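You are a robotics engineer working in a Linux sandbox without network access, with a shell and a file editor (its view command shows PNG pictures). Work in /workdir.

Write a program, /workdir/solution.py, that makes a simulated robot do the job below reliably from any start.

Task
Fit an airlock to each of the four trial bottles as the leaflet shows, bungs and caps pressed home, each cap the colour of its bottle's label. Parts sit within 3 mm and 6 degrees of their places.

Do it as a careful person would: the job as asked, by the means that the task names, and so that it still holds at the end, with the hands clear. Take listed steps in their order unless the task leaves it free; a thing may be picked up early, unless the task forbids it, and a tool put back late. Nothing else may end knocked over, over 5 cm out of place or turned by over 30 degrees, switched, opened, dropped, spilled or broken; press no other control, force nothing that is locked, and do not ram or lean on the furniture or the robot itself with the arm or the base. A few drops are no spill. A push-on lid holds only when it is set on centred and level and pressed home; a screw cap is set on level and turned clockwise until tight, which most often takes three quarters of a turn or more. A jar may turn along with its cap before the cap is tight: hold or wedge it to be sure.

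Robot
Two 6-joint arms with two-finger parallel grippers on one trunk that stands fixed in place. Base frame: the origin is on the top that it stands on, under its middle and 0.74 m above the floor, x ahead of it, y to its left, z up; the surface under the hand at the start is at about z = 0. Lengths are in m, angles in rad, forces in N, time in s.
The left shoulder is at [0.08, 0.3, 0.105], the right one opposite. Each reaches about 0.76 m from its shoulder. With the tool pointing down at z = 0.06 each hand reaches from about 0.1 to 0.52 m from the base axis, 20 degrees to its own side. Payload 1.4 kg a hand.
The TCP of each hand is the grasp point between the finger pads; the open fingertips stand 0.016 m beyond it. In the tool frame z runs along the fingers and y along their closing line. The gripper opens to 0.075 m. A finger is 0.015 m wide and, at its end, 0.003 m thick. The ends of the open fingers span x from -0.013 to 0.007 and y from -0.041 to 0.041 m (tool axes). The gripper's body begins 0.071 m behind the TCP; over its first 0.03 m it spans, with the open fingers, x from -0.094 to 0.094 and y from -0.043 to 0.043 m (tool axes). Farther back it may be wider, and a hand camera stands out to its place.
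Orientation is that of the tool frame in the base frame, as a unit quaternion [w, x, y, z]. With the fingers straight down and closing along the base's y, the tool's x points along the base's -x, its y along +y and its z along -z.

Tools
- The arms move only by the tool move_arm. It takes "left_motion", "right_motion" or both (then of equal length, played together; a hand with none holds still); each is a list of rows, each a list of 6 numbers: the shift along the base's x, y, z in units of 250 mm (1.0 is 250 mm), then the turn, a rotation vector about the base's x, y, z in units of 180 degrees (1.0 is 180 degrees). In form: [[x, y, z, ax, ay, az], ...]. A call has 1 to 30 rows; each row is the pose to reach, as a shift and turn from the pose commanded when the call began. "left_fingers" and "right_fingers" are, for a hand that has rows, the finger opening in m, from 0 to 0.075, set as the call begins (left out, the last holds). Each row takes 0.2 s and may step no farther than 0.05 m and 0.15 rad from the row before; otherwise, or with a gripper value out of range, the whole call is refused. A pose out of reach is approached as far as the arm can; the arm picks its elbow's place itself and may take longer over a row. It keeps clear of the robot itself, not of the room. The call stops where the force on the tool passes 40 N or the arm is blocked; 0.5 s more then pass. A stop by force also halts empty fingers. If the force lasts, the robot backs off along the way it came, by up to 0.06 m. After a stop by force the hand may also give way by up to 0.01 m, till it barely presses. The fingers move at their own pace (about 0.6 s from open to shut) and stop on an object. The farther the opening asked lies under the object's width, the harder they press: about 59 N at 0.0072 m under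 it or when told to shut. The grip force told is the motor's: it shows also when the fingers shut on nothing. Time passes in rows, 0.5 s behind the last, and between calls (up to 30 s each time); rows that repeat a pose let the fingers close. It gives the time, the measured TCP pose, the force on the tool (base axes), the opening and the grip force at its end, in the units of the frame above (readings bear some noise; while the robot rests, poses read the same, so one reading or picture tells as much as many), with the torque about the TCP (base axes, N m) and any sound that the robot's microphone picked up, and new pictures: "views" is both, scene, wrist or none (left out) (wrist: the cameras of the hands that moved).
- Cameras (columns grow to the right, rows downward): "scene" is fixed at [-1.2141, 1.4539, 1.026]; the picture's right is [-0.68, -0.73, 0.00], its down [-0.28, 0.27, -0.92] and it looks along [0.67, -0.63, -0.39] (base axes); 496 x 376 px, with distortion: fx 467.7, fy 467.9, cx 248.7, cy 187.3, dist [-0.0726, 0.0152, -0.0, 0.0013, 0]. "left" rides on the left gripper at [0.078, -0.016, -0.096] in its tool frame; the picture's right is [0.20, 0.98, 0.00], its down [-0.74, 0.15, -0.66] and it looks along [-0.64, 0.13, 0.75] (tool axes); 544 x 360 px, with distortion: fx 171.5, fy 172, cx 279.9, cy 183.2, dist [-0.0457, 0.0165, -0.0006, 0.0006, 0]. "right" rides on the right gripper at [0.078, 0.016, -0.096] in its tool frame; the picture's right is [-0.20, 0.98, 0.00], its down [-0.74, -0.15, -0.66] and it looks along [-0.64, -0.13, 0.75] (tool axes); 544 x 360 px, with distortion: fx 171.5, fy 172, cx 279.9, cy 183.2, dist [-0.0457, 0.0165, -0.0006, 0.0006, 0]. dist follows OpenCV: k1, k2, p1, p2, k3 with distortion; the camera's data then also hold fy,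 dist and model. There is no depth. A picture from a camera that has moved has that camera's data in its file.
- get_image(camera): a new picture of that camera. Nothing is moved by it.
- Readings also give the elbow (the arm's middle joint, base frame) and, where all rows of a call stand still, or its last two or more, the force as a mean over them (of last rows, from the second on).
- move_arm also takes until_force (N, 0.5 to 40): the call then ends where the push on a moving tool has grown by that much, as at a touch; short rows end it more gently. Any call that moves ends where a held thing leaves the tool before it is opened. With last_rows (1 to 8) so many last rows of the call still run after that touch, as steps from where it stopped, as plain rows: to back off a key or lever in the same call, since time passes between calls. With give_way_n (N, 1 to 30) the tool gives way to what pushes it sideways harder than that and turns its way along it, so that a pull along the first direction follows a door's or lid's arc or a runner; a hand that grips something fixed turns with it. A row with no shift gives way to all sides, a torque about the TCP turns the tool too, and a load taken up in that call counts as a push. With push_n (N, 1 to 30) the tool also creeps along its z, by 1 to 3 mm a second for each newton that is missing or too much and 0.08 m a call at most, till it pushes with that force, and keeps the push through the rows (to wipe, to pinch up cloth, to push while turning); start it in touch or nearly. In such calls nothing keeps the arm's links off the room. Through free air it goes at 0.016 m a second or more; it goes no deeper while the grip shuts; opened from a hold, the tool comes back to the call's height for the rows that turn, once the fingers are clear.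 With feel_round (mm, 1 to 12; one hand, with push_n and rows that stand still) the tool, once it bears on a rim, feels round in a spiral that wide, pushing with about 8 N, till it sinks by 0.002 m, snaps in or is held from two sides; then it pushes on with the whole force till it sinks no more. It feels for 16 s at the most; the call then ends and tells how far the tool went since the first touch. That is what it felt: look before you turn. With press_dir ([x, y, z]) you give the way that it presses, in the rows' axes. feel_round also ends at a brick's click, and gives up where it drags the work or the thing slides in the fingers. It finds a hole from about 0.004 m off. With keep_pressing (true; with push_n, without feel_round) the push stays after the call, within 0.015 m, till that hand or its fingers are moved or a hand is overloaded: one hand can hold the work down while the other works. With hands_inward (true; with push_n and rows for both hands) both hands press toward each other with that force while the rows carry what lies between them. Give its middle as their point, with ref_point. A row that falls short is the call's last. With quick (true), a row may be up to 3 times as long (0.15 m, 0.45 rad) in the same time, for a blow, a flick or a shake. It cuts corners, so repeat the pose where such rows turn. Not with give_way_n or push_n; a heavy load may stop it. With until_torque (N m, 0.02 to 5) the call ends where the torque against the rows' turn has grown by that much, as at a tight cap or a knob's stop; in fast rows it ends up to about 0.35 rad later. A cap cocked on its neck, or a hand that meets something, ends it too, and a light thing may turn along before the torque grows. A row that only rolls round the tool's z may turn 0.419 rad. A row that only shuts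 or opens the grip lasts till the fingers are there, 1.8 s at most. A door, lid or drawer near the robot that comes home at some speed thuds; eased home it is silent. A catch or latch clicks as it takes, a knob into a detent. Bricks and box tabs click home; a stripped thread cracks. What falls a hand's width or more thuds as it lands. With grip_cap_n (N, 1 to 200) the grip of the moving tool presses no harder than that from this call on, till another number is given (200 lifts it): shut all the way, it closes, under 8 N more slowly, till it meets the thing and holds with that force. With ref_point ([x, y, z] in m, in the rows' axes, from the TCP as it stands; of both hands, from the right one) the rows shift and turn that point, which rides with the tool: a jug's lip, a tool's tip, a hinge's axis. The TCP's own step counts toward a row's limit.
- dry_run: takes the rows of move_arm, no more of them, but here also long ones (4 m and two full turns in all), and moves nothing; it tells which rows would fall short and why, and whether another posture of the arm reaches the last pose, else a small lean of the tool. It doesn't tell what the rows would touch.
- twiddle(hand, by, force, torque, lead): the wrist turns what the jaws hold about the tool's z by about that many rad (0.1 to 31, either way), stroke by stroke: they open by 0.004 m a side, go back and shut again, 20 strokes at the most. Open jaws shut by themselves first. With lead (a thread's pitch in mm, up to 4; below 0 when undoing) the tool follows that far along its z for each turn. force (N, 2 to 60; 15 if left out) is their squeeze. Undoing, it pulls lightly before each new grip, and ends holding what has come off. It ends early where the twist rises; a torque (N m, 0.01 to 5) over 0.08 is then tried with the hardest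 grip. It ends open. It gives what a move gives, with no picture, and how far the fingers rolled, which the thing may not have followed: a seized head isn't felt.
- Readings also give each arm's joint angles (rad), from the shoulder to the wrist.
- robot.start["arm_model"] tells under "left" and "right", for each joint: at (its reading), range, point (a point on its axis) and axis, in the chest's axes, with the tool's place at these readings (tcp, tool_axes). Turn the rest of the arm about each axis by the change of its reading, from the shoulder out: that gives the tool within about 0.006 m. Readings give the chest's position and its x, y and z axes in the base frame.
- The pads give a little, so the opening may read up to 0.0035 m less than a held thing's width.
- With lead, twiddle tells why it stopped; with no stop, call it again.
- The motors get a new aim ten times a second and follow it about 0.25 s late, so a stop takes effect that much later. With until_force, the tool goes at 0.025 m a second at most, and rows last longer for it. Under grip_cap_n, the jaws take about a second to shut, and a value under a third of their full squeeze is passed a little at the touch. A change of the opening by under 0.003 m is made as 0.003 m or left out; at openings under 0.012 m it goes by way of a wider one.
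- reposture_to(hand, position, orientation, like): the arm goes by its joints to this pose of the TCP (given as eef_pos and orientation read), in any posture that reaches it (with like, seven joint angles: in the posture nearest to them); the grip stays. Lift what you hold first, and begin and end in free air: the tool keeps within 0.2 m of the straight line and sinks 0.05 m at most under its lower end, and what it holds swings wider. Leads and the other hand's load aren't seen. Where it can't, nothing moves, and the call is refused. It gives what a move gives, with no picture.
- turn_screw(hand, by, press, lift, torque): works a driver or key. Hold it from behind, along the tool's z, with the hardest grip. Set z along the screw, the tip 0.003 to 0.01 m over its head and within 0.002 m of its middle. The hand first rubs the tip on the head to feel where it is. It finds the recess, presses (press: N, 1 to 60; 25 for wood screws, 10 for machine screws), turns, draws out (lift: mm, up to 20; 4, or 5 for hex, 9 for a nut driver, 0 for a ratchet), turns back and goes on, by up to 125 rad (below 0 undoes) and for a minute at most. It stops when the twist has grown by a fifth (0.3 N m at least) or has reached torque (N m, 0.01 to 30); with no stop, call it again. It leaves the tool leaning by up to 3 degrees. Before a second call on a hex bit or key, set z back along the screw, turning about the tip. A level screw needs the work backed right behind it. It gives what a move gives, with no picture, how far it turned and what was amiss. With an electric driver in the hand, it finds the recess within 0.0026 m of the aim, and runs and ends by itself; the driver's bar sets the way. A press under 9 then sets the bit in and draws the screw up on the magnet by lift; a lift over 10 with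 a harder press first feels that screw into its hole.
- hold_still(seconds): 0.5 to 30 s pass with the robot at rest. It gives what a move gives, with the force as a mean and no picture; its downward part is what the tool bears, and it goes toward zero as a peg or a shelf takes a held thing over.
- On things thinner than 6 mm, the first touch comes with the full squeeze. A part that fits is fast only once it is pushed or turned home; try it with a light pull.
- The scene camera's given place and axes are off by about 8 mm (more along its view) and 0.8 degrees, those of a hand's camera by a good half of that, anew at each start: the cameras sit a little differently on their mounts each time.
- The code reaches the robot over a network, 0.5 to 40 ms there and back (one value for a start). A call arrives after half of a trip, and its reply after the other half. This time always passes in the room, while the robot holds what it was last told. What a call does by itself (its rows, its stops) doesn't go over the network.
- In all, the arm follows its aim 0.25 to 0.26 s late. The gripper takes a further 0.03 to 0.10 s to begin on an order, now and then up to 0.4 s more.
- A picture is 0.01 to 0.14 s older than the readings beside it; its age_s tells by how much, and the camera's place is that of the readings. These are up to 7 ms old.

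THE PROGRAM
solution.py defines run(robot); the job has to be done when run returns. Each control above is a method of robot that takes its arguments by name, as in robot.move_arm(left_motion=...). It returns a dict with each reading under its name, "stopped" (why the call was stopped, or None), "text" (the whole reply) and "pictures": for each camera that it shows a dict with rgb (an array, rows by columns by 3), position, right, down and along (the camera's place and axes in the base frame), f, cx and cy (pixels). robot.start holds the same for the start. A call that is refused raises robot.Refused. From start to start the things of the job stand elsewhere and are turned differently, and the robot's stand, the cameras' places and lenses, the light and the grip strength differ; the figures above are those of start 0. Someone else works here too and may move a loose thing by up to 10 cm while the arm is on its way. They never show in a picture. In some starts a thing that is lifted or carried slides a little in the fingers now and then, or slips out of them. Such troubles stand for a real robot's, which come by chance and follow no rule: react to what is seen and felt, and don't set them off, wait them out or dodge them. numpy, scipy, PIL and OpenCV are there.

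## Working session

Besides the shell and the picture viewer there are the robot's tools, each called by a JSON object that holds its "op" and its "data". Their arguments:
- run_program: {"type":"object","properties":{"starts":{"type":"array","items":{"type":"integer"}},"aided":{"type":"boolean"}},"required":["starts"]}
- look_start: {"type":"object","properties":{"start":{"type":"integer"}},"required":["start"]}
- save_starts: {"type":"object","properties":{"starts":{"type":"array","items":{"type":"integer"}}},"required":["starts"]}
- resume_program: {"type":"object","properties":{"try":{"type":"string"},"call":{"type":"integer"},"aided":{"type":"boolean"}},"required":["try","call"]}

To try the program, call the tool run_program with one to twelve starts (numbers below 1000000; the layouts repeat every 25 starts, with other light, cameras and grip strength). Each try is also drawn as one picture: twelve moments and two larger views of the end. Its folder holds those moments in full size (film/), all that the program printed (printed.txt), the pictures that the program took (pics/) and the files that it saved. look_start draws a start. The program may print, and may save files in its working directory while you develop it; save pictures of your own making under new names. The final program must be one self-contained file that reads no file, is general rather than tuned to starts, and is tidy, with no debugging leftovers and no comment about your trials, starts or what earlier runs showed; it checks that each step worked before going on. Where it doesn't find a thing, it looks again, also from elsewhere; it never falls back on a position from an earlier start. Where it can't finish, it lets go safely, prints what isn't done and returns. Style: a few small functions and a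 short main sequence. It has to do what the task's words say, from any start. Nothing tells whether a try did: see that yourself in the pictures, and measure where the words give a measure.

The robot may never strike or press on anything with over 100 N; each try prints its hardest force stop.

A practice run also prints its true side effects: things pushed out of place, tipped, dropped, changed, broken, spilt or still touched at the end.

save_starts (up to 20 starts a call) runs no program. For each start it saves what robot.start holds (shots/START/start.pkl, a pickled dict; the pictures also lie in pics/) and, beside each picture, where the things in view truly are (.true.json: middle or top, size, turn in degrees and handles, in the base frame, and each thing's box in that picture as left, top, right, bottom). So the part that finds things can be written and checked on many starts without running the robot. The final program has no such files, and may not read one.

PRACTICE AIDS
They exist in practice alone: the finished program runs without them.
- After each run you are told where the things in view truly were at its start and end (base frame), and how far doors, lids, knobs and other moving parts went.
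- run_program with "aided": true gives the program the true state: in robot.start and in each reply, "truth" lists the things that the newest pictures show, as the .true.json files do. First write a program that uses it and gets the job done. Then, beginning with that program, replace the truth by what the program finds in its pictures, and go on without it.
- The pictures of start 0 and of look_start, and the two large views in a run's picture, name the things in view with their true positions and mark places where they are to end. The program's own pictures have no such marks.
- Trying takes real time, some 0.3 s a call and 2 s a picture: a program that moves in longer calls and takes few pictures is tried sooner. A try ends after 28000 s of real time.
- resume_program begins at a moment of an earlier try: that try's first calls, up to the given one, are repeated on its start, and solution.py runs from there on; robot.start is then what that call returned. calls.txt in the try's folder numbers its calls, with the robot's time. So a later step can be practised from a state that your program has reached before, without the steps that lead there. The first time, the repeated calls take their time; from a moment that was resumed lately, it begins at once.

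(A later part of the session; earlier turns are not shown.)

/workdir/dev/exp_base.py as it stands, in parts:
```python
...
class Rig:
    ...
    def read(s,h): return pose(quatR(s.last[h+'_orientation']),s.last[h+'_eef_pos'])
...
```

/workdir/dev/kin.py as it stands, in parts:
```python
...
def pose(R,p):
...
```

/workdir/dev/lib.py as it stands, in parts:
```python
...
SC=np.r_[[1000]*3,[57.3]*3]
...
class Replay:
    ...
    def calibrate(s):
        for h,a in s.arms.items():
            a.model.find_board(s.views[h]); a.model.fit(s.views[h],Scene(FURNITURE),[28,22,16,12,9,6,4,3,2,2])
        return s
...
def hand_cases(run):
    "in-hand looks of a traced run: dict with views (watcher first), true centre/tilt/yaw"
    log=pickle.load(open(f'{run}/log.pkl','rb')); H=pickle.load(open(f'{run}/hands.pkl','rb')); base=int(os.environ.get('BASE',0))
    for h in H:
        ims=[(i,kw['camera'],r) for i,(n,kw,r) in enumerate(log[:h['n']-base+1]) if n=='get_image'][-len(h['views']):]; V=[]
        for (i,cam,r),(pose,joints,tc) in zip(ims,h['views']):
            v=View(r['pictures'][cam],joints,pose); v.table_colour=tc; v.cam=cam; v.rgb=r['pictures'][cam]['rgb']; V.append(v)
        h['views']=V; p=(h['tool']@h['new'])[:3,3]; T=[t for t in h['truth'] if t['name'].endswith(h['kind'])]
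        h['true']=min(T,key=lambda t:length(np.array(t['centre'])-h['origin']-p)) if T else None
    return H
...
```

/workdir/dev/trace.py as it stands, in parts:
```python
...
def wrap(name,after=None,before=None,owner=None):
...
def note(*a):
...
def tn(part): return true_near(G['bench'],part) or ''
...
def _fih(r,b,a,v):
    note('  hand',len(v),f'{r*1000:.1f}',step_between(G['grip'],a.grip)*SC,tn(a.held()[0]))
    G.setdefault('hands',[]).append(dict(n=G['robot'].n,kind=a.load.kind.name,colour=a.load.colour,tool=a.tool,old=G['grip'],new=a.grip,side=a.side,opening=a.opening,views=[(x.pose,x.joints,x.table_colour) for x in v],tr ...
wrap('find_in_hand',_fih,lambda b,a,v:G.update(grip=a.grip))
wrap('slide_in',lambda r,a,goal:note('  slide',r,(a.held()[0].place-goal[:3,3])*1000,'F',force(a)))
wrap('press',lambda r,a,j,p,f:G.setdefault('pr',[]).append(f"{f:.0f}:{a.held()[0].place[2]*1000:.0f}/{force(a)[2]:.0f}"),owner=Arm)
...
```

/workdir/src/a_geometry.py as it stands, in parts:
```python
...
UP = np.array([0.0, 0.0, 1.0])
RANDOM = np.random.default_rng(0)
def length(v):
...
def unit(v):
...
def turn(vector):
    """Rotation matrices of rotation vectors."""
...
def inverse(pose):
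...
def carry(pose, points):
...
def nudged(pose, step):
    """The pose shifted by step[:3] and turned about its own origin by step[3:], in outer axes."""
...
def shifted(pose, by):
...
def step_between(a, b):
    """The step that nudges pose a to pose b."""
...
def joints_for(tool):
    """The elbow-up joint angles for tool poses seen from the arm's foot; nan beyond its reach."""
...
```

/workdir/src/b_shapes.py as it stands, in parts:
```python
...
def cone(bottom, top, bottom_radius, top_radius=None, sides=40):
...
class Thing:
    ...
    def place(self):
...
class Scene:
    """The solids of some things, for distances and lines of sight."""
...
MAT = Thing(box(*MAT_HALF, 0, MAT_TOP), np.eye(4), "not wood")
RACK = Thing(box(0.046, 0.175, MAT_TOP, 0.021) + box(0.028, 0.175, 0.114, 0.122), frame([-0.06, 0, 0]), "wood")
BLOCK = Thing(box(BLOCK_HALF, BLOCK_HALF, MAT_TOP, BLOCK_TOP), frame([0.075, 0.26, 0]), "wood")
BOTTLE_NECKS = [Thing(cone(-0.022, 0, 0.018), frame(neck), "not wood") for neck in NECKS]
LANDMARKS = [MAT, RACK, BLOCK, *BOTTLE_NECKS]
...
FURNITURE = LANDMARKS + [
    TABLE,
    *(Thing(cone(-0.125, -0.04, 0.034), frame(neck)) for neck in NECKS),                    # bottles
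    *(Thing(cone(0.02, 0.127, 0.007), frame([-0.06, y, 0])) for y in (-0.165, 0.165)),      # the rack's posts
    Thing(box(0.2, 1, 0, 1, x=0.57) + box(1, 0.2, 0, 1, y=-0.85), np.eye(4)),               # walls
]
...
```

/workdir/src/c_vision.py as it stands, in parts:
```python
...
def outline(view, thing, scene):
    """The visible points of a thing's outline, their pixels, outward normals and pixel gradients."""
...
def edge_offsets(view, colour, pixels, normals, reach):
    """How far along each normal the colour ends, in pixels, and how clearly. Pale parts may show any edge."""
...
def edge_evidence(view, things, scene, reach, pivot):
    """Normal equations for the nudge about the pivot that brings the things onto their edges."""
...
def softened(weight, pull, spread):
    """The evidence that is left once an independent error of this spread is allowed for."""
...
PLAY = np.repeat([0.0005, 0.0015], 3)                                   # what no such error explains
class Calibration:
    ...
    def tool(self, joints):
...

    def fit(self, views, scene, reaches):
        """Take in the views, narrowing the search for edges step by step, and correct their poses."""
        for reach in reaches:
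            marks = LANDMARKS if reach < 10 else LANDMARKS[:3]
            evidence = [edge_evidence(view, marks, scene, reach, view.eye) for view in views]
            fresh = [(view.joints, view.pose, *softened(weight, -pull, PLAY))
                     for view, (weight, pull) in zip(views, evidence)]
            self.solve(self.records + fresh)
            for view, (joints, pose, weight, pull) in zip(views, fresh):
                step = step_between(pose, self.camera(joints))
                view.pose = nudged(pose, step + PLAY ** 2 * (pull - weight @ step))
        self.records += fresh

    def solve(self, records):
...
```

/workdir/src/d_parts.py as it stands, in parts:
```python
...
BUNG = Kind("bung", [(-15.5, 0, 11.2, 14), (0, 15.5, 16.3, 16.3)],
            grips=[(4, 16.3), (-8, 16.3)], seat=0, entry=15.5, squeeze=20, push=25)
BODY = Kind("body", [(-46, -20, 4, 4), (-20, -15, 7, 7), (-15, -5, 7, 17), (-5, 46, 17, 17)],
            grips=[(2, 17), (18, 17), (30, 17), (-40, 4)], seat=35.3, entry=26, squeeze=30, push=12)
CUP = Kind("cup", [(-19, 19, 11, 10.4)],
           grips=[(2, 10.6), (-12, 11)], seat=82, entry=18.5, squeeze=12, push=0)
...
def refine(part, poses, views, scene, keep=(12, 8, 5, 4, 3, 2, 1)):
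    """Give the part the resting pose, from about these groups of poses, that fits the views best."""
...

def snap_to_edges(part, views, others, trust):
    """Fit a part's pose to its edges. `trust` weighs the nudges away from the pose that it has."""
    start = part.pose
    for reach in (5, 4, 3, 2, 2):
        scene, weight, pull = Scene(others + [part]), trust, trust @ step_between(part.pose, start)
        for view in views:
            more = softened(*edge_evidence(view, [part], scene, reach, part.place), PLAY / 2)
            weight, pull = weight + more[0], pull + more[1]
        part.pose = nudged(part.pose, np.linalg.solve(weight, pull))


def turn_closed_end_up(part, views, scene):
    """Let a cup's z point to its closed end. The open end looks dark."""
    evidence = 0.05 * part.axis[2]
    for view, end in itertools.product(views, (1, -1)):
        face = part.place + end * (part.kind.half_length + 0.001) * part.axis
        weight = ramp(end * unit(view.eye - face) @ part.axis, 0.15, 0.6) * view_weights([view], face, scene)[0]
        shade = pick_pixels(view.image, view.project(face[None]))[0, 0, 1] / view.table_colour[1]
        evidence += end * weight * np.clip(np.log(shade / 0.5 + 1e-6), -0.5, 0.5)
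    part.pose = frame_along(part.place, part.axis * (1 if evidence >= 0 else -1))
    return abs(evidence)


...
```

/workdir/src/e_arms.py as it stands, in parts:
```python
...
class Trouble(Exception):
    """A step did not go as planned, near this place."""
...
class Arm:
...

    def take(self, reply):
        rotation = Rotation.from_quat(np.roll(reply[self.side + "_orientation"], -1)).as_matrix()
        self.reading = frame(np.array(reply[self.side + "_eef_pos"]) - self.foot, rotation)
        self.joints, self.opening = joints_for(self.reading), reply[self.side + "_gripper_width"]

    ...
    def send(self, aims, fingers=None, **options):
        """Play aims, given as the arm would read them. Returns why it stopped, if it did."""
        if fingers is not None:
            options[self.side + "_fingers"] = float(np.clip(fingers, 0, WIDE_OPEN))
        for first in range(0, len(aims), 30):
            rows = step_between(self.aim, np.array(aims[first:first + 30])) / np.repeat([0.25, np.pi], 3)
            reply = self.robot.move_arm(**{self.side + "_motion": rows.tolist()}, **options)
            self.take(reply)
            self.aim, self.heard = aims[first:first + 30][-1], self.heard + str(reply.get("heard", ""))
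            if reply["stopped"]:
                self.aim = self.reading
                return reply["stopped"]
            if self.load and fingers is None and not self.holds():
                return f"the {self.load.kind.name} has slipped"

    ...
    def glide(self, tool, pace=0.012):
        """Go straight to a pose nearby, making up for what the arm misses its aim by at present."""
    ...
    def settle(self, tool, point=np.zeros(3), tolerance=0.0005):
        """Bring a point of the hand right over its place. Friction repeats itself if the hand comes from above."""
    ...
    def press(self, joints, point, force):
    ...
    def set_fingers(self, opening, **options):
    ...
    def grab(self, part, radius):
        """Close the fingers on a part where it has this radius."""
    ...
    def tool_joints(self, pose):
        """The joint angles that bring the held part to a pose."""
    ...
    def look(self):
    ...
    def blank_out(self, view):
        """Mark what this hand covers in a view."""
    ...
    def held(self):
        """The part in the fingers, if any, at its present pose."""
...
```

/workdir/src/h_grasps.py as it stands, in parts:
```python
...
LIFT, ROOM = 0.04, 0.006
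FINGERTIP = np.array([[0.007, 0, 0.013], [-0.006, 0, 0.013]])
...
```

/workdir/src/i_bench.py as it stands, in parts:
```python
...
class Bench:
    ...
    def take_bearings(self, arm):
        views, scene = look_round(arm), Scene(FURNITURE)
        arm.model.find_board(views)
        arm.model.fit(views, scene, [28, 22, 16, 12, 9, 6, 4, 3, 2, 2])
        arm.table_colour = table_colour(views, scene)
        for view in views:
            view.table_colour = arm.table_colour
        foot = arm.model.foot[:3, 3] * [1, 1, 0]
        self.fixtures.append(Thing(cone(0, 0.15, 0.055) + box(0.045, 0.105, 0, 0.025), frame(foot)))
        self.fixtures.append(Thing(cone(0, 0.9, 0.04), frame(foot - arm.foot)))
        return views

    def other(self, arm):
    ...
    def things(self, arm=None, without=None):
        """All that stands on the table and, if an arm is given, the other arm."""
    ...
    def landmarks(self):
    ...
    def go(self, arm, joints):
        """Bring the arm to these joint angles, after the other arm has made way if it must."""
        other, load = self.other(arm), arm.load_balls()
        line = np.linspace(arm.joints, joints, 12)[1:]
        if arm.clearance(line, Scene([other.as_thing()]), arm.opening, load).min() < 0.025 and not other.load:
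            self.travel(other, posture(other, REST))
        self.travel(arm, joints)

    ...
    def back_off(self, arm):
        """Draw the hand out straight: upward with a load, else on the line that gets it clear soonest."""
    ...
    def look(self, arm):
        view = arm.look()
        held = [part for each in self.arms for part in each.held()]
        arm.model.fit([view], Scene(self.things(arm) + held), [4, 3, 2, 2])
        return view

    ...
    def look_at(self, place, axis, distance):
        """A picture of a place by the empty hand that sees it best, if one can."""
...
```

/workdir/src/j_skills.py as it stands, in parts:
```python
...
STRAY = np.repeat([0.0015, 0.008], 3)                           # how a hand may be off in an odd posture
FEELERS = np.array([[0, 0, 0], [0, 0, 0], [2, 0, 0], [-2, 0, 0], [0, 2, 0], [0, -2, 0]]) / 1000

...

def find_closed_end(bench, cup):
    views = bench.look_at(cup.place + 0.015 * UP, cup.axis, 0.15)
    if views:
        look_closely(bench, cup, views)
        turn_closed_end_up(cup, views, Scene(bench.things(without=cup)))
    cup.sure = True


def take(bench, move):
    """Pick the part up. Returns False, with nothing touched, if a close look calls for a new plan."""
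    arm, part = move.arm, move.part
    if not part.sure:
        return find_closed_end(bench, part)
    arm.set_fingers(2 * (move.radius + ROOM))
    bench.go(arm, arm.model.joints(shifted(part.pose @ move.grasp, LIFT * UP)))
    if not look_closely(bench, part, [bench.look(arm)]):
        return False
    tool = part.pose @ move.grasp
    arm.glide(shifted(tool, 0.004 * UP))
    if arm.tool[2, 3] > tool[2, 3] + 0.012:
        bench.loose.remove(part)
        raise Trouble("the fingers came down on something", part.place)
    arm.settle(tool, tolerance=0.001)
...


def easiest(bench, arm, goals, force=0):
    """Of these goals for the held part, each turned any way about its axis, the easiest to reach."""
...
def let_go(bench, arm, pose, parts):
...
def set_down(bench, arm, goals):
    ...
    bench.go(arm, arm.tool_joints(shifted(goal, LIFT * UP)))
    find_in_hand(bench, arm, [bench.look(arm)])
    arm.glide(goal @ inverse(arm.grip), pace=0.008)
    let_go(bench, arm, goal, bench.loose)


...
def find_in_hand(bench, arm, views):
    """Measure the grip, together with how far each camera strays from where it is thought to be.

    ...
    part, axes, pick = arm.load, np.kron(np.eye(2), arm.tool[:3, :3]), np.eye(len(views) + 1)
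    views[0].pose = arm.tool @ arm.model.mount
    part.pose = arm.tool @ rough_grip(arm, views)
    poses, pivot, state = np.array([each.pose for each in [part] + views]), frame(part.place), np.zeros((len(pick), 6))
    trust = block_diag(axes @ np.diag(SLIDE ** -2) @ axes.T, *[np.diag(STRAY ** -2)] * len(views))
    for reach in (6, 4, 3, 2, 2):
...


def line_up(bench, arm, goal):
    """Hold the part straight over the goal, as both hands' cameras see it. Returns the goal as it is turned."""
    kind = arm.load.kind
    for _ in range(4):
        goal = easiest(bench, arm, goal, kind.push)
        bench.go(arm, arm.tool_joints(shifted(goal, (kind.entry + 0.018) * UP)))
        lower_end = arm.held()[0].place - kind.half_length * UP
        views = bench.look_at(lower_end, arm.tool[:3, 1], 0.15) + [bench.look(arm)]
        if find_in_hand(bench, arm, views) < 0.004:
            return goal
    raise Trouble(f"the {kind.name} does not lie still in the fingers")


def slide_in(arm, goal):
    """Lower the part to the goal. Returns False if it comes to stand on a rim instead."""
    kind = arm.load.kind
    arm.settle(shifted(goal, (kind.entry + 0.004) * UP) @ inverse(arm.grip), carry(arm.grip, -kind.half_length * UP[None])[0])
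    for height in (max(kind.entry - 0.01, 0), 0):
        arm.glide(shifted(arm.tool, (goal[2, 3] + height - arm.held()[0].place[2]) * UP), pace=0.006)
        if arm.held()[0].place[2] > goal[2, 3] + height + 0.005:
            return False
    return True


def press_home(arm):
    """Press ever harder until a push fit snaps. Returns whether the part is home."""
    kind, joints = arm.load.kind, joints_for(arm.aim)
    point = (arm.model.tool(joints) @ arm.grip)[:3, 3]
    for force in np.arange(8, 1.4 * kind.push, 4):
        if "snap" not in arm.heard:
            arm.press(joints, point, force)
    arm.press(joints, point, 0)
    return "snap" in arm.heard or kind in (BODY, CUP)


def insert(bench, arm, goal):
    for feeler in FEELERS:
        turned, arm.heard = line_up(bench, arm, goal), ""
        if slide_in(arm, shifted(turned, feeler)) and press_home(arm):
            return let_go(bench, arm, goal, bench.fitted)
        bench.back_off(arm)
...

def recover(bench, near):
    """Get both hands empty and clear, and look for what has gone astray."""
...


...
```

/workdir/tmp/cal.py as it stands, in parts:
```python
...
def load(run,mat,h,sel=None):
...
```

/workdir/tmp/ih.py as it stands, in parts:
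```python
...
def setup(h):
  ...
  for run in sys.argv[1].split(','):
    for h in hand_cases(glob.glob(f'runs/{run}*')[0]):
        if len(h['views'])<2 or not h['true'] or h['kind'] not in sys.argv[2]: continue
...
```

View /workdir/tmp/m.png

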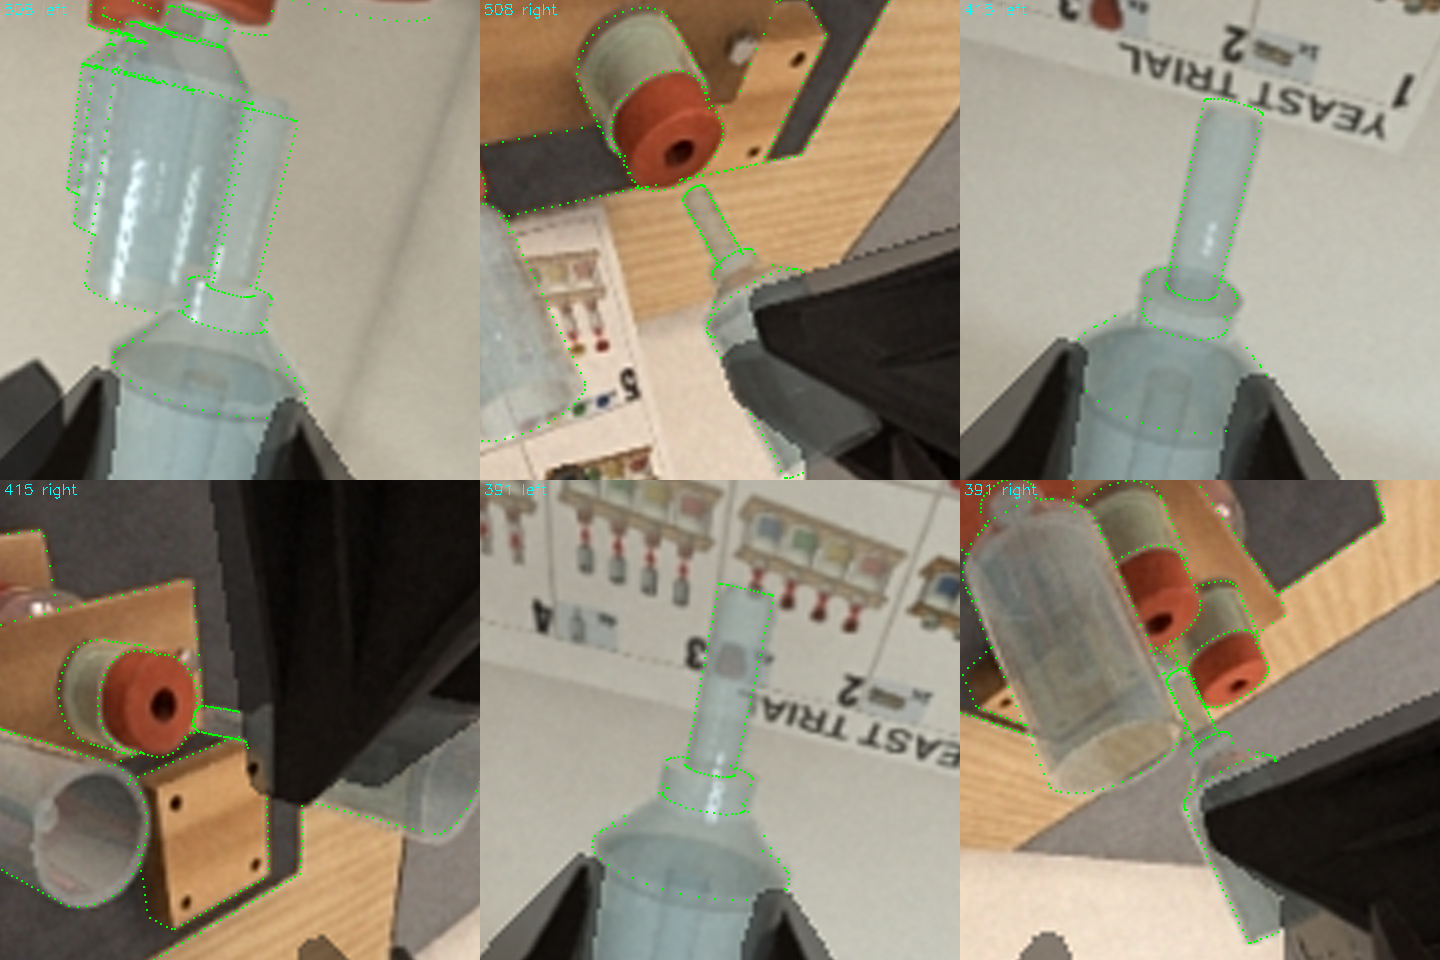

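```bash
cd /workdir; cat > tmp/shape.py <<'P'
import sys; sys.path.insert(0,'tmp')
from ih import *
rows={}
for run in sys.argv[1].split(','):
  for h in hand_cases(glob.glob(f'runs/{run}*')[0]):
    if len(h['views'])<2: continue
    b,arm,V=setup(h); find_in_hand(b,arm,V); S=Scene(b.things()+[arm.load])
    for p in b.fitted+[arm.load]+BOTTLE_NECKS:
        nm=getattr(getattr(p,'kind',None),'name','neck')+('-held' if p is arm.load else '')
        for v in V:
            if length(v.eye-p.place)>.2: continue
            pts,px,nr,gr=outline(v,p,S)
            if not len(pts): continue
            off,cl=edge_offsets(v,p.colour,px,nr,3); loc=carry(inverse(p.pose),pts); out=unit(gr)@p.pose[:3,:3]
            for o,c,l,g,n in zip(off,cl,loc,length(gr),out):
                side=abs(n[2])<.35; key=(nm,'side' if side else 'up' if n[2]>0 else 'down',int(round(l[2]*1000/(5 if side else 1)))*(5 if side else 1),int(round(length(l[:2])*1000)))
                if c>.3: rows.setdefault(key,[]).append((o/g*1000,o))
last=None
for k in sorted(rows):
    if len(rows[k])>60:
        if k[:2]!=last: print(); print(*k[:2],end=': '); last=k[:2]
        print(f'z{k[2]}r{k[3]} {np.median(np.array(rows[k])[:,0]):+.2f}',end=' | ')
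P
python3 tmp/shape.py 019
```

```text
body down: z-20r7 +0.19 | z-15r7 -0.47 | z-5r17 +0.10 | 
body side: z-5r17 +0.12 | z0r17 -0.05 | z5r17 -0.06 | z10r17 -0.06 | z15r17 -0.02 | z20r17 -0.14 | z25r17 -0.06 | z30r17 -0.25 | z35r17 -0.23 | z40r17 -0.10 | z45r17 +0.00 | 
body up: z-15r7 +0.12 | z-5r17 +0.58 | z46r17 +0.22 | 
body-held down: z-46r4 -0.03 | z-20r7 +0.26 | z-5r17 +0.15 | 
body-held side: z-45r4 +0.03 | z-40r4 +0.12 | z-35r4 +0.17 | z-30r4 +0.07 | z-25r4 +0.13 | z-20r4 -0.16 | z-20r7 +0.65 | z-5r17 -0.08 | 
body-held up: z-20r4 -0.25 | z-15r7 +0.25 | z-5r17 +0.31 | z46r17 +0.06 | 
bung down: z0r16 -0.03 | 
bung side: z0r16 -0.02 | z5r16 +0.03 | z10r16 +0.19 | z15r16 -0.16 | 
bung up: z15r16 -0.37 | 
bung-held down: z-16r11 +0.07 | z-15r11 +0.08 | z0r16 -0.49 | 
bung-held side: z0r16 -0.10 | z15r16 +0.05 | 
cup-held down: z-19r11 -0.07 | 
neck down: z-22r18 -0.75 | 
neck side: z-20r18 -0.36 | z-15r18 -0.03 | z-10r18 -0.02 | z-5r18 +0.00 | z0r18 +0.02 | 
neck up: z0r18 +0.15 | 
```

```bash
cd /workdir; python3 - <<'P'
import sys; sys.path.insert(0,'tmp')
from ih import *
for h in hand_cases('runs/019_start100'):
    if h['kind']=='bung' and len(h['views'])==2:
        b,arm,V=setup(h); find_in_hand(b,arm,V); G=inverse(arm.grip)
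        print(h['n'],'tips in part frame',(carry(G,FINGERTIP)*1000)[:,2].round(1),'pitch',np.degrees(np.arctan2(-G[2,0],-G[2,2])).round(), 'finger back', (carry(G,np.array([[-.015,0,0.003],[-.035,0,-.017]]))*1000)[:,2].round(1))
P
```

```text
68 tips in part frame [ 2.7 10.1] pitch 35.0 finger back [23.4 51.2]
70 tips in part frame [2.6 9.9] pitch 34.0 finger back [23.2 51. ]
96 tips in part frame [ 3.8 10.4] pitch 30.0 finger back [23.6 50.9]
122 tips in part frame [3.2 9.2] pitch 27.0 finger back [22.2 49.1]
128 tips in part frame [2.7 9.3] pitch 30.0 finger back [22.5 49.9]
173 tips in part frame [ 5.5 -0.6] pitch -28.0 finger back [ 3.9 12.1]
178 tips in part frame [ 4.9 -1.4] pitch -29.0 finger back [ 2.9 10.6]
188 tips in part frame [ 5.3 -1. ] pitch -29.0 finger back [ 3.3 10.9]
202 tips in part frame [ 5.6 -0.9] pitch -30.0 finger back [ 3.2 10.4]
220 tips in part frame [ 5.3 -1.2] pitch -30.0 finger back [ 2.9 10.1]
237 tips in part frame [ 5.1 -1.6] pitch -31.0 finger back [2.4 9.3]
251 tips in part frame [ 5.1 -1.6] pitch -31.0 finger back [2.4 9.2]
282 tips in part frame [1.2 7.7] pitch 30.0 finger back [20.9 48.2]
```

```bash
cd /workdir; python3 - <<'P'
p='/workdir/src/j_skills.py'; s=open(p).read()
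def rep(a,b):
    global s
    assert a in s,a
    s=s.replace(a,b)
def between(a,b,new):
    global s
    s=s[:s.index(a)]+new+s[s.index(b):]
between('FEELERS =','def find_closed_end','''HOPS = np.vstack([np.zeros(3), 0.0022 * turn(np.radians([0, 180, 60, 240, 120, 300])[:, None] * UP)[:, 0]])


def without_spin(old, new):
    """The new pose of a round part, turned about its axis to lie nearest to the old one."""
    angle = np.arccos(np.clip(old[:3, 2] @ new[:3, 2], -1, 1))
    return nudged(old, np.r_[new[:3, 3] - old[:3, 3], angle * unit(np.cross(old[:3, 2], new[:3, 2]))])


def look_closely(bench, part, view):
    """Measure a loose part anew. Returns whether it lies just where it was thought to."""
    old, others = part.pose, bench.things(without=part)
    slides = RANDOM.normal(0, 1, (8, 100, 6)) * [[[0.005, 0.005, 0, tilt, tilt, 0.15]] for tilt in [0, 0.2] * 4]
    if refine(part, nudged(old, slides), [view], Scene(others)) < 0.25:
        bench.loose.remove(part)
        bench.not_there.append(part)
        raise Trouble(f"the {part.kind.name} is not where it was seen", part.place)
    snap_to_edges(part, view, others)
    part.pose = without_spin(old, part.pose)
    return length(part.place - old[:3, 3]) < 0.006 and part.axis @ old[:3, 2] > 0.985


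''')
between('def find_closed_end','def take','''def find_closed_end(bench, cup):
    for view in bench.look_at(cup.place + 0.015 * UP, cup.axis, 0.15):
        look_closely(bench, cup, view)
        turn_closed_end_up(cup, [view], Scene(bench.things(without=cup)))
    cup.sure = True


''')
rep('look_closely(bench, part, [bench.look(arm)])','look_closely(bench, part, bench.look(arm))')
rep("    find_in_hand(bench, arm, [bench.look(arm)])\n    arm.glide(goal @","    arm.glide(goal @")
rep('''    views[0].pose = arm.tool @ arm.model.mount
''','''    views[0].pose = arm.tool @ arm.model.mount
    for view in views[1:]:
        arm.blank_out(view)
''')
between('def line_up','def recover','''def line_up(bench, arm, goal):
    """Hold the part over the goal and look at it with both hands. Returns the goal as this arm has to aim for it."""
    kind, tip = arm.load.kind, np.array([0, 0, -arm.load.kind.half_length, 1])
    for _ in range(4):
        goal, old = easiest(bench, arm, goal, kind.push), arm.grip
        bench.go(arm, arm.tool_joints(shifted(goal, (kind.entry + 0.018) * UP)))
        from_aside = bench.look_at((arm.tool @ old @ tip)[:3], arm.tool[:3, 1], 0.15)
        stray = find_in_hand(bench, arm, [bench.look(arm)] + from_aside)
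        if length((arm.grip - old) @ tip) < 0.006 and arm.grip[:3, 2] @ old[:3, 2] > 0.995:
            return inverse(stray) @ goal
    raise Trouble(f"the {kind.name} does not lie still in the fingers")


def slide_in(arm, goal):
    """Lower the part to the goal. If it comes to stand on a rim instead, lift it again and return False."""
    kind, over = arm.load.kind, shifted(goal, (arm.load.kind.entry + 0.004) * UP) @ inverse(arm.grip)
    arm.settle(over, carry(arm.grip, -kind.half_length * UP[None])[0])
    for height, allowed in ((kind.entry - 0.014, kind.entry - 0.0055), (0, 0.007)):
        arm.glide(shifted(arm.tool, (goal[2, 3] + height - arm.held()[0].place[2]) * UP), pace=0.006)
        if arm.held()[0].place[2] > goal[2, 3] + allowed:
            arm.glide(shifted(over, 0.008 * UP))
            return False
    return True


def press_home(arm):
    """Press ever harder until a push fit snaps. Returns whether the part is home."""
    kind, joints = arm.load.kind, joints_for(arm.aim)
    point = (arm.model.tool(joints) @ arm.grip)[:3, 3]
    for force in np.arange(10, 1.4 * kind.push, 5):
        if "snap" not in arm.heard:
            arm.press(joints, point, force)
    arm.press(joints, point, 0)
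    return "snap" in arm.heard or kind in (BODY, CUP)


def grip_anew(arm, goal):
    """Take a fresh hold of a part that stands in its seat, with the fingertips well above the seat's rim."""
    part, arm.load = arm.load, None
    arm.set_fingers(2 * arm.radius + ROOM)
    part.pose = goal
    rise = goal[2, 3] + part.kind.grips[0, 0] + 0.001 - carry(arm.tool, FINGERTIP)[:, 2].min()
    arm.settle(shifted(arm.tool, rise * UP), tolerance=0.001)
    arm.grab(part, arm.radius)


def insert(bench, arm, goal):
    for hops in (HOPS[:1], HOPS, 1.5 * HOPS):
        aim, arm.heard = line_up(bench, arm, goal), ""
        if any(slide_in(arm, shifted(aim, hop)) for hop in hops):
            if not press_home(arm):
                grip_anew(arm, aim)
            if "snap" in arm.heard or arm.load.kind in (BODY, CUP) or press_home(arm):
                return let_go(bench, arm, goal, bench.fitted)
            bench.back_off(arm)
    raise Trouble(f"the {arm.load.kind.name} does not go home")


''')
open(p,'w').write(s)
p='/workdir/src/d_parts.py'; s=open(p).read()
between('def snap_to_edges','def turn_closed_end_up','''def snap_to_edges(part, view, others):
    """Slide a resting part onto its edges in a view."""
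    start, trust = part.pose, np.diag(np.array([0.003, 0.003, 0.0002, 0.01, 0.01, 0.1]) ** -2)
    for reach in (4, 3, 2, 2):
        weight, pull = softened(*edge_evidence(view, [part], Scene(others + [part]), reach, part.place), PLAY / 2)
        part.pose = nudged(part.pose, np.linalg.solve(weight + trust, pull + trust @ step_between(part.pose, start)))


''')
rep('grips=[(4, 16.3), (-8','grips=[(5, 16.3), (-8')
open(p,'w').write(s)
p='/workdir/src/b_shapes.py'; s=open(p).read()
rep('cone(-0.022, 0, 0.018)','cone(-0.021, 0, 0.018)'); open(p,'w').write(s)
p='/workdir/src/e_arms.py'; s=open(p).read()
rep('''            reply = self.robot.move_arm(**{self.side + "_motion": rows.tolist()}, **options)
''','''            try:
                reply = self.robot.move_arm(**{self.side + "_motion": rows.tolist()}, **options)
            except self.robot.Refused as refusal:
                return str(refusal)
'''); open(p,'w').write(s)
p='/workdir/src/i_bench.py'; s=open(p).read()
rep('.min() < 0.025 and not other.load','.min() < 0.015 and not other.load')
rep('''        arm.model.fit([view], Scene(self.things(arm) + held), [4, 3, 2, 2])''','''        arm.model.fit([view], self.landmarks(), Scene(self.things(arm) + held), [4, 3, 2, 2])''')
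rep('''        arm.model.fit(views, scene, [28, 22, 16, 12, 9, 6, 4, 3, 2, 2])''','''        arm.model.fit(views, [MAT, RACK, BLOCK], scene, [28, 22, 16, 12], keep=False)
        arm.model.fit(views, LANDMARKS, scene, [9, 6, 4, 3, 2, 2])''')
open(p,'w').write(s)
p='/workdir/src/c_vision.py'; s=open(p).read()
rep('def fit(self, views, scene, reaches):','def fit(self, views, marks, scene, reaches, keep=True):')
rep('''            marks = LANDMARKS if reach < 10 else LANDMARKS[:3]
''','')
rep('self.records += fresh','self.records += fresh * keep'); open(p,'w').write(s)
p='/workdir/dev/lib.py'; s=open(p).read()
rep("a.model.fit(s.views[h],Scene(FURNITURE),[28,22,16,12,9,6,4,3,2,2])","a.model.fit(s.views[h],LANDMARKS[:3],Scene(FURNITURE),[28,22,16,12],False); a.model.fit(s.views[h],LANDMARKS,Scene(FURNITURE),[9,6,4,3,2,2])"); open(p,'w').write(s)
p='/workdir/dev/trace.py'; s=open(p).read()
rep("""note('  hand',len(v),f'{r*1000:.1f}',step_between(G['grip'],a.grip)*SC,tn(a.held()[0]))""","""note('  hand',len(v),(step_between(G['grip'],a.grip)*SC)[[0,1,2,4]],tn(a.load))""")
rep("opening=a.opening,views","opening=a.opening,mount=a.model.mount,fitted=[(p.kind.name,p.pose) for p in b.fitted],cams=[a.side,b.other(a).side],views")
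rep("""wrap('slide_in',lambda r,a,goal:note('  slide',r,(a.held()[0].place-goal[:3,3])*1000,'F',force(a)))""","""wrap('glide',lambda r,a,*_,**k:G.setdefault('gl',[]).append(a.load and (a.held()[0].place,force(a)[2])),owner=Arm)
wrap('slide_in',lambda r,a,goal:note('  slide',r,*[f'{(p-goal[:3,3])*1000}/{f:.0f}' for p,f in G['gl'][:None if r else -1]]),lambda *a:G.update(gl=[]))
wrap('grip_anew',lambda r,*a:note('  REGRIP'))""")
open(p,'w').write(s)
p='/workdir/dev/lib.py'; s=open(p).read()
rep("[-len(h['views']):]; V=[]","[-len(h['views']):]; V=[]\n        if 'cams' in h: ims=ims[::-1]"); open(p,'w').write(s)
P
dev/build.sh dev/tail_log.py dev/trace.py
```

```text
(no output)
```

{"op": "run_program", "data": {"starts": [100,116,117,118], "aided": true}}

```text
start 100: the program ran to its end; ended at 992 s after 515 calls; force stops 0; side effects: none; picture: runs/020_start100/film.png
truly, at the start (base frame, m): airlock body middle [0.222, 0.349, 0.026], turned 114.0 degrees; inner cup middle [0.2, -0.14, 0.028], turned -4.0 degrees; airlock body middle [0.388, 0.338, 0.026], turned 116.0 degrees; inner cup middle [0.216, -0.195, 0.028], turned 38.0 degrees; airlock body middle [0.491, 0.381, 0.026], turned -9.0 degrees; inner cup middle [0.372, -0.251, 0.028], turned -95.0 degrees; airlock body middle [0.525, 0.288, 0.046], turned -82.0 degrees; inner cup middle [0.273, -0.201, 0.028], turned 163.0 degrees; bored bung middle [0.17, 0.3, 0.016], turned -94.0 degrees; red airlock cap middle [0.484, -0.393, 0.013], turned -30.0 degrees; bored bung middle [0.261, 0.232, 0.025], turned 80.0 degrees; yellow airlock cap middle [0.277, -0.386, 0.015], turned 110.0 degrees; bored bung middle [0.325, 0.375, 0.025], turned 72.0 degrees; green airlock cap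 middle [0.278, -0.292, 0.017], turned -125.0 degrees; bored bung middle [0.349, 0.279, 0.025], turned 17.0 degrees; blue airlock cap middle [0.369, -0.335, 0.017], turned -32.0 degrees
truly, at the end (base frame, m): airlock body middle [0.295, 0.04, 0.181], turned 70.0 degrees; inner cup middle [0.296, -0.04, 0.197], turned 77.0 degrees; airlock body middle [0.295, 0.12, 0.181], turned 76.0 degrees; inner cup middle [0.295, 0.039, 0.197], turned 11.0 degrees; airlock body middle [0.295, -0.04, 0.181], turned 118.0 degrees; inner cup middle [0.295, 0.123, 0.197], turned 163.0 degrees; bored bung middle [0.295, 0.12, 0.146], turned 3.0 degrees; red airlock cap middle [0.295, 0.12, 0.224], turned 132.0 degrees; bored bung middle [0.295, 0.04, 0.146], turned 155.0 degrees; yellow airlock cap middle [0.295, 0.04, 0.224], turned -99.0 degrees; green airlock cap middle [0.295, -0.04, 0.224], turned -30.0 degrees; bored bung middle [0.295, -0.04, 0.146], turned 15.0 degrees
the bung is not where it was seen
no free way for the left arm
calls 515 time 992 cpu 55 fitted 16

start 116: the program ran to its end; ended at 3127 s after 1965 calls; force stops 0; side effects: air cap0 is still touched; picture: runs/020_start116/film.png
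truly, at the start (base frame, m): airlock body middle [0.429, 0.392, 0.026], turned 121.0 degrees; inner cup middle [0.258, -0.213, 0.028], turned 54.0 degrees; airlock body middle [0.301, 0.278, 0.026], turned 22.0 degrees; inner cup middle [0.408, -0.171, 0.028], turned 31.0 degrees; airlock body middle [0.498, 0.325, 0.026], turned 3.0 degrees; inner cup middle [0.264, -0.313, 0.028], turned -107.0 degrees; airlock body middle [0.354, 0.443, 0.046], turned 121.0 degrees; inner cup middle [0.251, -0.167, 0.028], turned 117.0 degrees; bored bung middle [0.206, -0.07, 0.025], turned -57.0 degrees; red airlock cap middle [0.478, -0.211, 0.017], turned 49.0 degrees; yellow airlock cap middle [0.472, -0.339, 0.014], turned 111.0 degrees; bored bung middle [0.199, 0.417, 0.025], turned -74.0 degrees; green airlock cap middle [0.364, -0.338, 0.014], turned -66.0 degrees; bored bung middle [0.342, 0.337, 0.025], turned 120.0 degrees; blue airlock cap middle [0.395, -0.245, 0.017], turned -90.0 degrees; black work board middle [0.355, 0.05, 0.018], turned -90.0 degrees
truly, at the end (base frame, m): airlock body middle [0.273, 0.012, 0.181], turned 69.0 degrees; inner cup middle [0.273, 0.011, 0.197], turned 98.0 degrees; airlock body middle [0.282, 0.092, 0.181], turned -34.0 degrees; inner cup middle [0.3, -0.22, 0.028], turned -9.0 degrees; airlock body middle [0.289, 0.172, 0.181], turned 136.0 degrees; inner cup middle [0.268, -0.065, 0.197], turned -13.0 degrees; airlock body middle [0.265, -0.067, 0.181], turned 135.0 degrees; inner cup middle [0.292, 0.169, 0.197], turned 45.0 degrees; bored bung middle [0.29, 0.172, 0.146], turned -134.0 degrees; red airlock cap middle [0.219, 0.414, 0.252], turned 53.0 degrees; bored bung middle [0.281, 0.092, 0.146], turned -88.0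 degrees; yellow airlock cap middle [0.472, -0.342, 0.013], turned 109.0 degrees; bored bung middle [0.265, -0.067, 0.146], turned 170.0 degrees; green airlock cap middle [0.364, -0.34, 0.014], turned -67.0 degrees; bored bung middle [0.273, 0.013, 0.146], turned 5.0 degrees; blue airlock cap middle [0.263, -0.186, 0.017], turned 24.0 degrees
the cup does not go home
the cup does not go home
the cup does not go home
the cup lies badly in the fingers
the cup does not go home
the cup does not go home
the cup does not go home
the cup does not go home
the cup does not go home
the cup does not go home
the cup does not go home
no free way for the right arm
the cap does not go home
the cap lies badly in the fingers
the cap lies badly in the fingers
the cap lies badly in the fingers
the cap lies badly in the fingers
the cap lies badly in the fingers
the cap lies badly in the fingers
the cap lies badly in the fingers
the cap lies badly in the fingers
the cap lies badly in the fingers
the cap lies badly in the fingers
the cap lies badly in the fingers
neither hand can get at the part
the cap lies badly in the fingers
the right arm cannot reach that far
the right arm cannot reach that far
the right arm cannot reach that far
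the right arm cannot reach that far
the right arm cannot reach that far
the right arm cannot reach that far
the right arm cannot reach that far
the right arm cannot reach that far
the right arm cannot reach that far
the right arm cannot reach that far
the right arm was held up (the cap has slipped)
the cap does not go home
the cap lies badly in the fingers
the cap lies badly in the fingers
the cap lies badly in the fingers
the cap lies badly in the fingers
the cap lies badly in the fingers
the cap lies badly in the fingers
the cap lies badly in the fingers
the cap lies badly in the fingers
the cap lies badly in the fingers
Not done: the yellow bottle's airlock, from its cup on.
Not done: the blue bottle's airlock, from its cap on.
Not done: the green bottle's airlock, from its cap on.
Not done: the red bottle's airlock, from its cap on.
calls 1965 time 3127 cpu 119 fitted 11

start 117: the program ran to its end; ended at 939 s after 510 calls; force stops 0; side effects: none; picture: runs/020_start117/film.png
truly, at the start (base frame, m): airlock body middle [0.273, 0.321, 0.026], turned 47.0 degrees; inner cup middle [0.26, -0.152, 0.028], turned -121.0 degrees; airlock body middle [0.219, 0.41, 0.026], turned 32.0 degrees; inner cup middle [0.44, -0.355, 0.019], turned -48.0 degrees; airlock body middle [0.446, 0.436, 0.046], turned 117.0 degrees; inner cup middle [0.247, -0.234, 0.028], turned 108.0 degrees; airlock body middle [0.579, 0.319, 0.017], turned -63.0 degrees; inner cup middle [0.233, -0.314, 0.028], turned -15.0 degrees; bored bung middle [0.336, 0.378, 0.025], turned 171.0 degrees; red airlock cap middle [0.205, -0.065, 0.017], turned 67.0 degrees; yellow airlock cap middle [0.376, -0.179, 0.017], turned 95.0 degrees; bored bung middle [0.513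, 0.365, 0.025], turned -98.0 degrees; green airlock cap middle [0.51, -0.296, 0.017], turned 15.0 degrees; bored bung middle [0.167, 0.326, 0.015], turned 128.0 degrees; blue airlock cap middle [0.331, -0.3, 0.017], turned -173.0 degrees; black work board middle [0.355, 0.05, 0.018], turned -90.0 degrees
truly, at the end (base frame, m): airlock body middle [0.295, 0.09, 0.181], turned 83.0 degrees; inner cup middle [0.26, -0.152, 0.028], turned -121.0 degrees; airlock body middle [0.295, 0.01, 0.181], turned 129.0 degrees; inner cup middle [0.296, 0.09, 0.197], turned -67.0 degrees; airlock body middle [0.295, -0.07, 0.181], turned 105.0 degrees; inner cup middle [0.294, -0.071, 0.197], turned 172.0 degrees; airlock body middle [0.579, 0.319, 0.017], turned -63.0 degrees; inner cup middle [0.293, 0.01, 0.197], turned 112.0 degrees; bored bung middle [0.295, -0.07, 0.146], turned 139.0 degrees; red airlock cap middle [0.205, -0.065, 0.017], turned 67.0 degrees; bored bung middle [0.295, 0.09, 0.146], turned 156.0 degrees; yellow airlock cap middle [0.376, -0.179, 0.017], turned 95.0 degrees; bored bung middle [0.295, 0.01, 0.146], turned -176.0 degrees; green airlock cap middle [0.51, -0.296, 0.017], turned 15.0 degrees; bored bung middle [0.167, 0.326, 0.015], turned 129.0 degrees; blue airlock cap middle [0.295, -0.07, 0.224], turned -123.0 degrees
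neither hand can get at the part
neither hand can get at the part
neither hand can get at the part
neither hand can get at the part
neither hand can get at the part
neither hand can get at the part
neither hand can get at the part
neither hand can get at the part
neither hand can get at the part
neither hand can get at the part
neither hand can get at the part
neither hand can get at the part
the body lies badly in the fingers
neither hand can get at the part
neither hand can get at the part
neither hand can get at the part
neither hand can get at the part
neither hand can get at the part
neither hand can get at the part
neither hand can get at the part
neither hand can get at the part
neither hand can get at the part
neither hand can get at the part
neither hand can get at the part
neither hand can get at the part
neither hand can get at the part
neither hand can get at the part
neither hand can get at the part
neither hand can get at the part
neither hand can get at the part
neither hand can get at the part
neither hand can get at the part
neither hand can get at the part
neither hand can get at the part
neither hand can get at the part
neither hand can get at the part
neither hand can get at the part
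Not done: the red bottle's airlock, from its bung on.
Not done: the green bottle's airlock, from its cap on.
Not done: the yellow bottle's airlock, from its cap on.
calls 510 time 939 cpu 96 fitted 10

start 118: the program ran to its end; ended at 605 s after 299 calls; force stops 0; side effects: air cup2 is still touched; picture: runs/020_start118/film.png
truly, at the start (base frame, m): airlock body middle [0.494, 0.301, 0.026], turned 23.0 degrees; inner cup middle [0.328, -0.452, 0.01], turned 3.0 degrees; airlock body middle [0.53, 0.183, 0.017], turned 112.0 degrees; inner cup middle [0.255, -0.408, 0.028], turned 117.0 degrees; airlock body middle [0.247, 0.228, 0.026], turned 74.0 degrees; inner cup middle [0.313, -0.366, 0.028], turned -41.0 degrees; airlock body middle [0.465, 0.245, 0.056], turned -90.0 degrees; bored bung middle [0.301, 0.297, 0.025], turned -167.0 degrees; red airlock cap middle [0.465, -0.275, 0.017], turned -90.0 degrees; bored bung middle [0.421, 0.326, 0.025], turned -12.0 degrees; yellow airlock cap middle [0.487, -0.417, 0.017], turned 35.0 degrees; bored bung middle [0.315, 0.175, 0.025], turned -90.0 degrees; green airlock cap middle [0.318, -0.285, 0.017], turned 10.0 degrees; bored bung middle [0.364, 0.213, 0.025], turned 175.0 degrees; blue airlock cap middle [0.393, -0.402, 0.017], turned -74.0 degrees; yeast trial stand middle [0.295, -0.05, 0.078], turned -90.0 degrees
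truly, at the end (base frame, m): airlock body middle [0.494, 0.301, 0.026], turned 23.0 degrees; inner cup middle [0.328, -0.452, 0.01], turned 3.0 degrees; airlock body middle [0.53, 0.183, 0.017], turned 112.0 degrees; inner cup middle [0.255, -0.408, 0.028], turned 117.0 degrees; airlock body middle [0.295, -0.17, 0.181], turned 80.0 degrees; inner cup middle [0.297, -0.168, 0.266], turned -11.0 degrees; airlock body middle [0.465, 0.245, 0.056], turned -88.0 degrees; inner cup middle [0.199, -0.212, 0.028], turned -13.0 degrees; bored bung middle [0.295, -0.09, 0.146], turned 99.0 degrees; red airlock cap middle [0.465, -0.275, 0.017], turned -90.0 degrees; bored bung middle [0.295, -0.17, 0.146], turned -104.0 degrees; yellow airlock cap middle [0.487, -0.417, 0.017], turned 35.0 degrees; bored bung middle [0.295, -0.01, 0.146], turned -95.0 degrees; green airlock cap middle [0.318, -0.285, 0.017], turned 10.0 degrees; bored bung middle [0.295, 0.07, 0.146], turned 77.0 degrees; blue airlock cap middle [0.393, -0.402, 0.017], turned -74.0 degrees
the left arm was held up (stopped in row 5 (left hand): the arm was blocked (hand on something outside); the commanded pose is now the measured one)
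the body is not where it was seen
the left arm was held up (it fell short)
the left arm was held up (it fell short)
the left arm cannot reach that far
the left arm cannot reach that far
the left arm cannot reach that far
the left arm cannot reach that far
the left arm cannot reach that far
the left arm cannot reach that far
the left arm cannot reach that far
the left arm cannot reach that far
the left arm cannot reach that far
the left arm cannot reach that far
the left arm cannot reach that far
the left arm was held up (it fell short)
the left arm cannot reach that far
the left arm cannot reach that far
the left arm cannot reach that far
the left arm cannot reach that far
the left arm cannot reach that far
the left arm cannot reach that far
the left arm cannot reach that far
the left arm cannot reach that far
the left arm cannot reach that far
the left arm cannot reach that far
the left arm cannot reach that far
the body is not where it was seen
the left arm cannot reach that far
the left arm cannot reach that far
the left arm cannot reach that far
the left arm cannot reach that far
the left arm cannot reach that far
the left arm cannot reach that far
the left arm cannot reach that far
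the left arm cannot reach that far
the left arm cannot reach that far
the left arm cannot reach that far
the left arm cannot reach that far
the left arm was held up (it fell short)
the left arm cannot reach that far
the left arm cannot reach that far
the left arm cannot reach that far
the left arm cannot reach that far
the left arm cannot reach that far
the left arm cannot reach that far
the left arm cannot reach that far
the left arm cannot reach that far
the left arm cannot reach that far
the left arm cannot reach that far
the left arm cannot reach that far
c299 t605 Traceback (most recent call last):
  File "solution.py", line 1479, in run
    _run(robot)
    ~~~~^^^^^^^
  File "solution.py", line 1376, in run
    bench.travel(arm, posture(arm, REST))
    ~~~~~~~~~~~~^^^^^^^^^^^^^^^^^^^^^^^^^
  File "solution.py", line 1109, in travel
    arm.swing(stop)
    ~~~~~~~~~^^^^^^
  File "solution.py", line 765, in swing
    raise Trouble(f"the {self.side} arm was held up ({stopped or 'it fell short'})")
<run_path>.Trouble: the left arm was held up (it fell short)

calls 299 time 605 cpu 70 fitted 5
```

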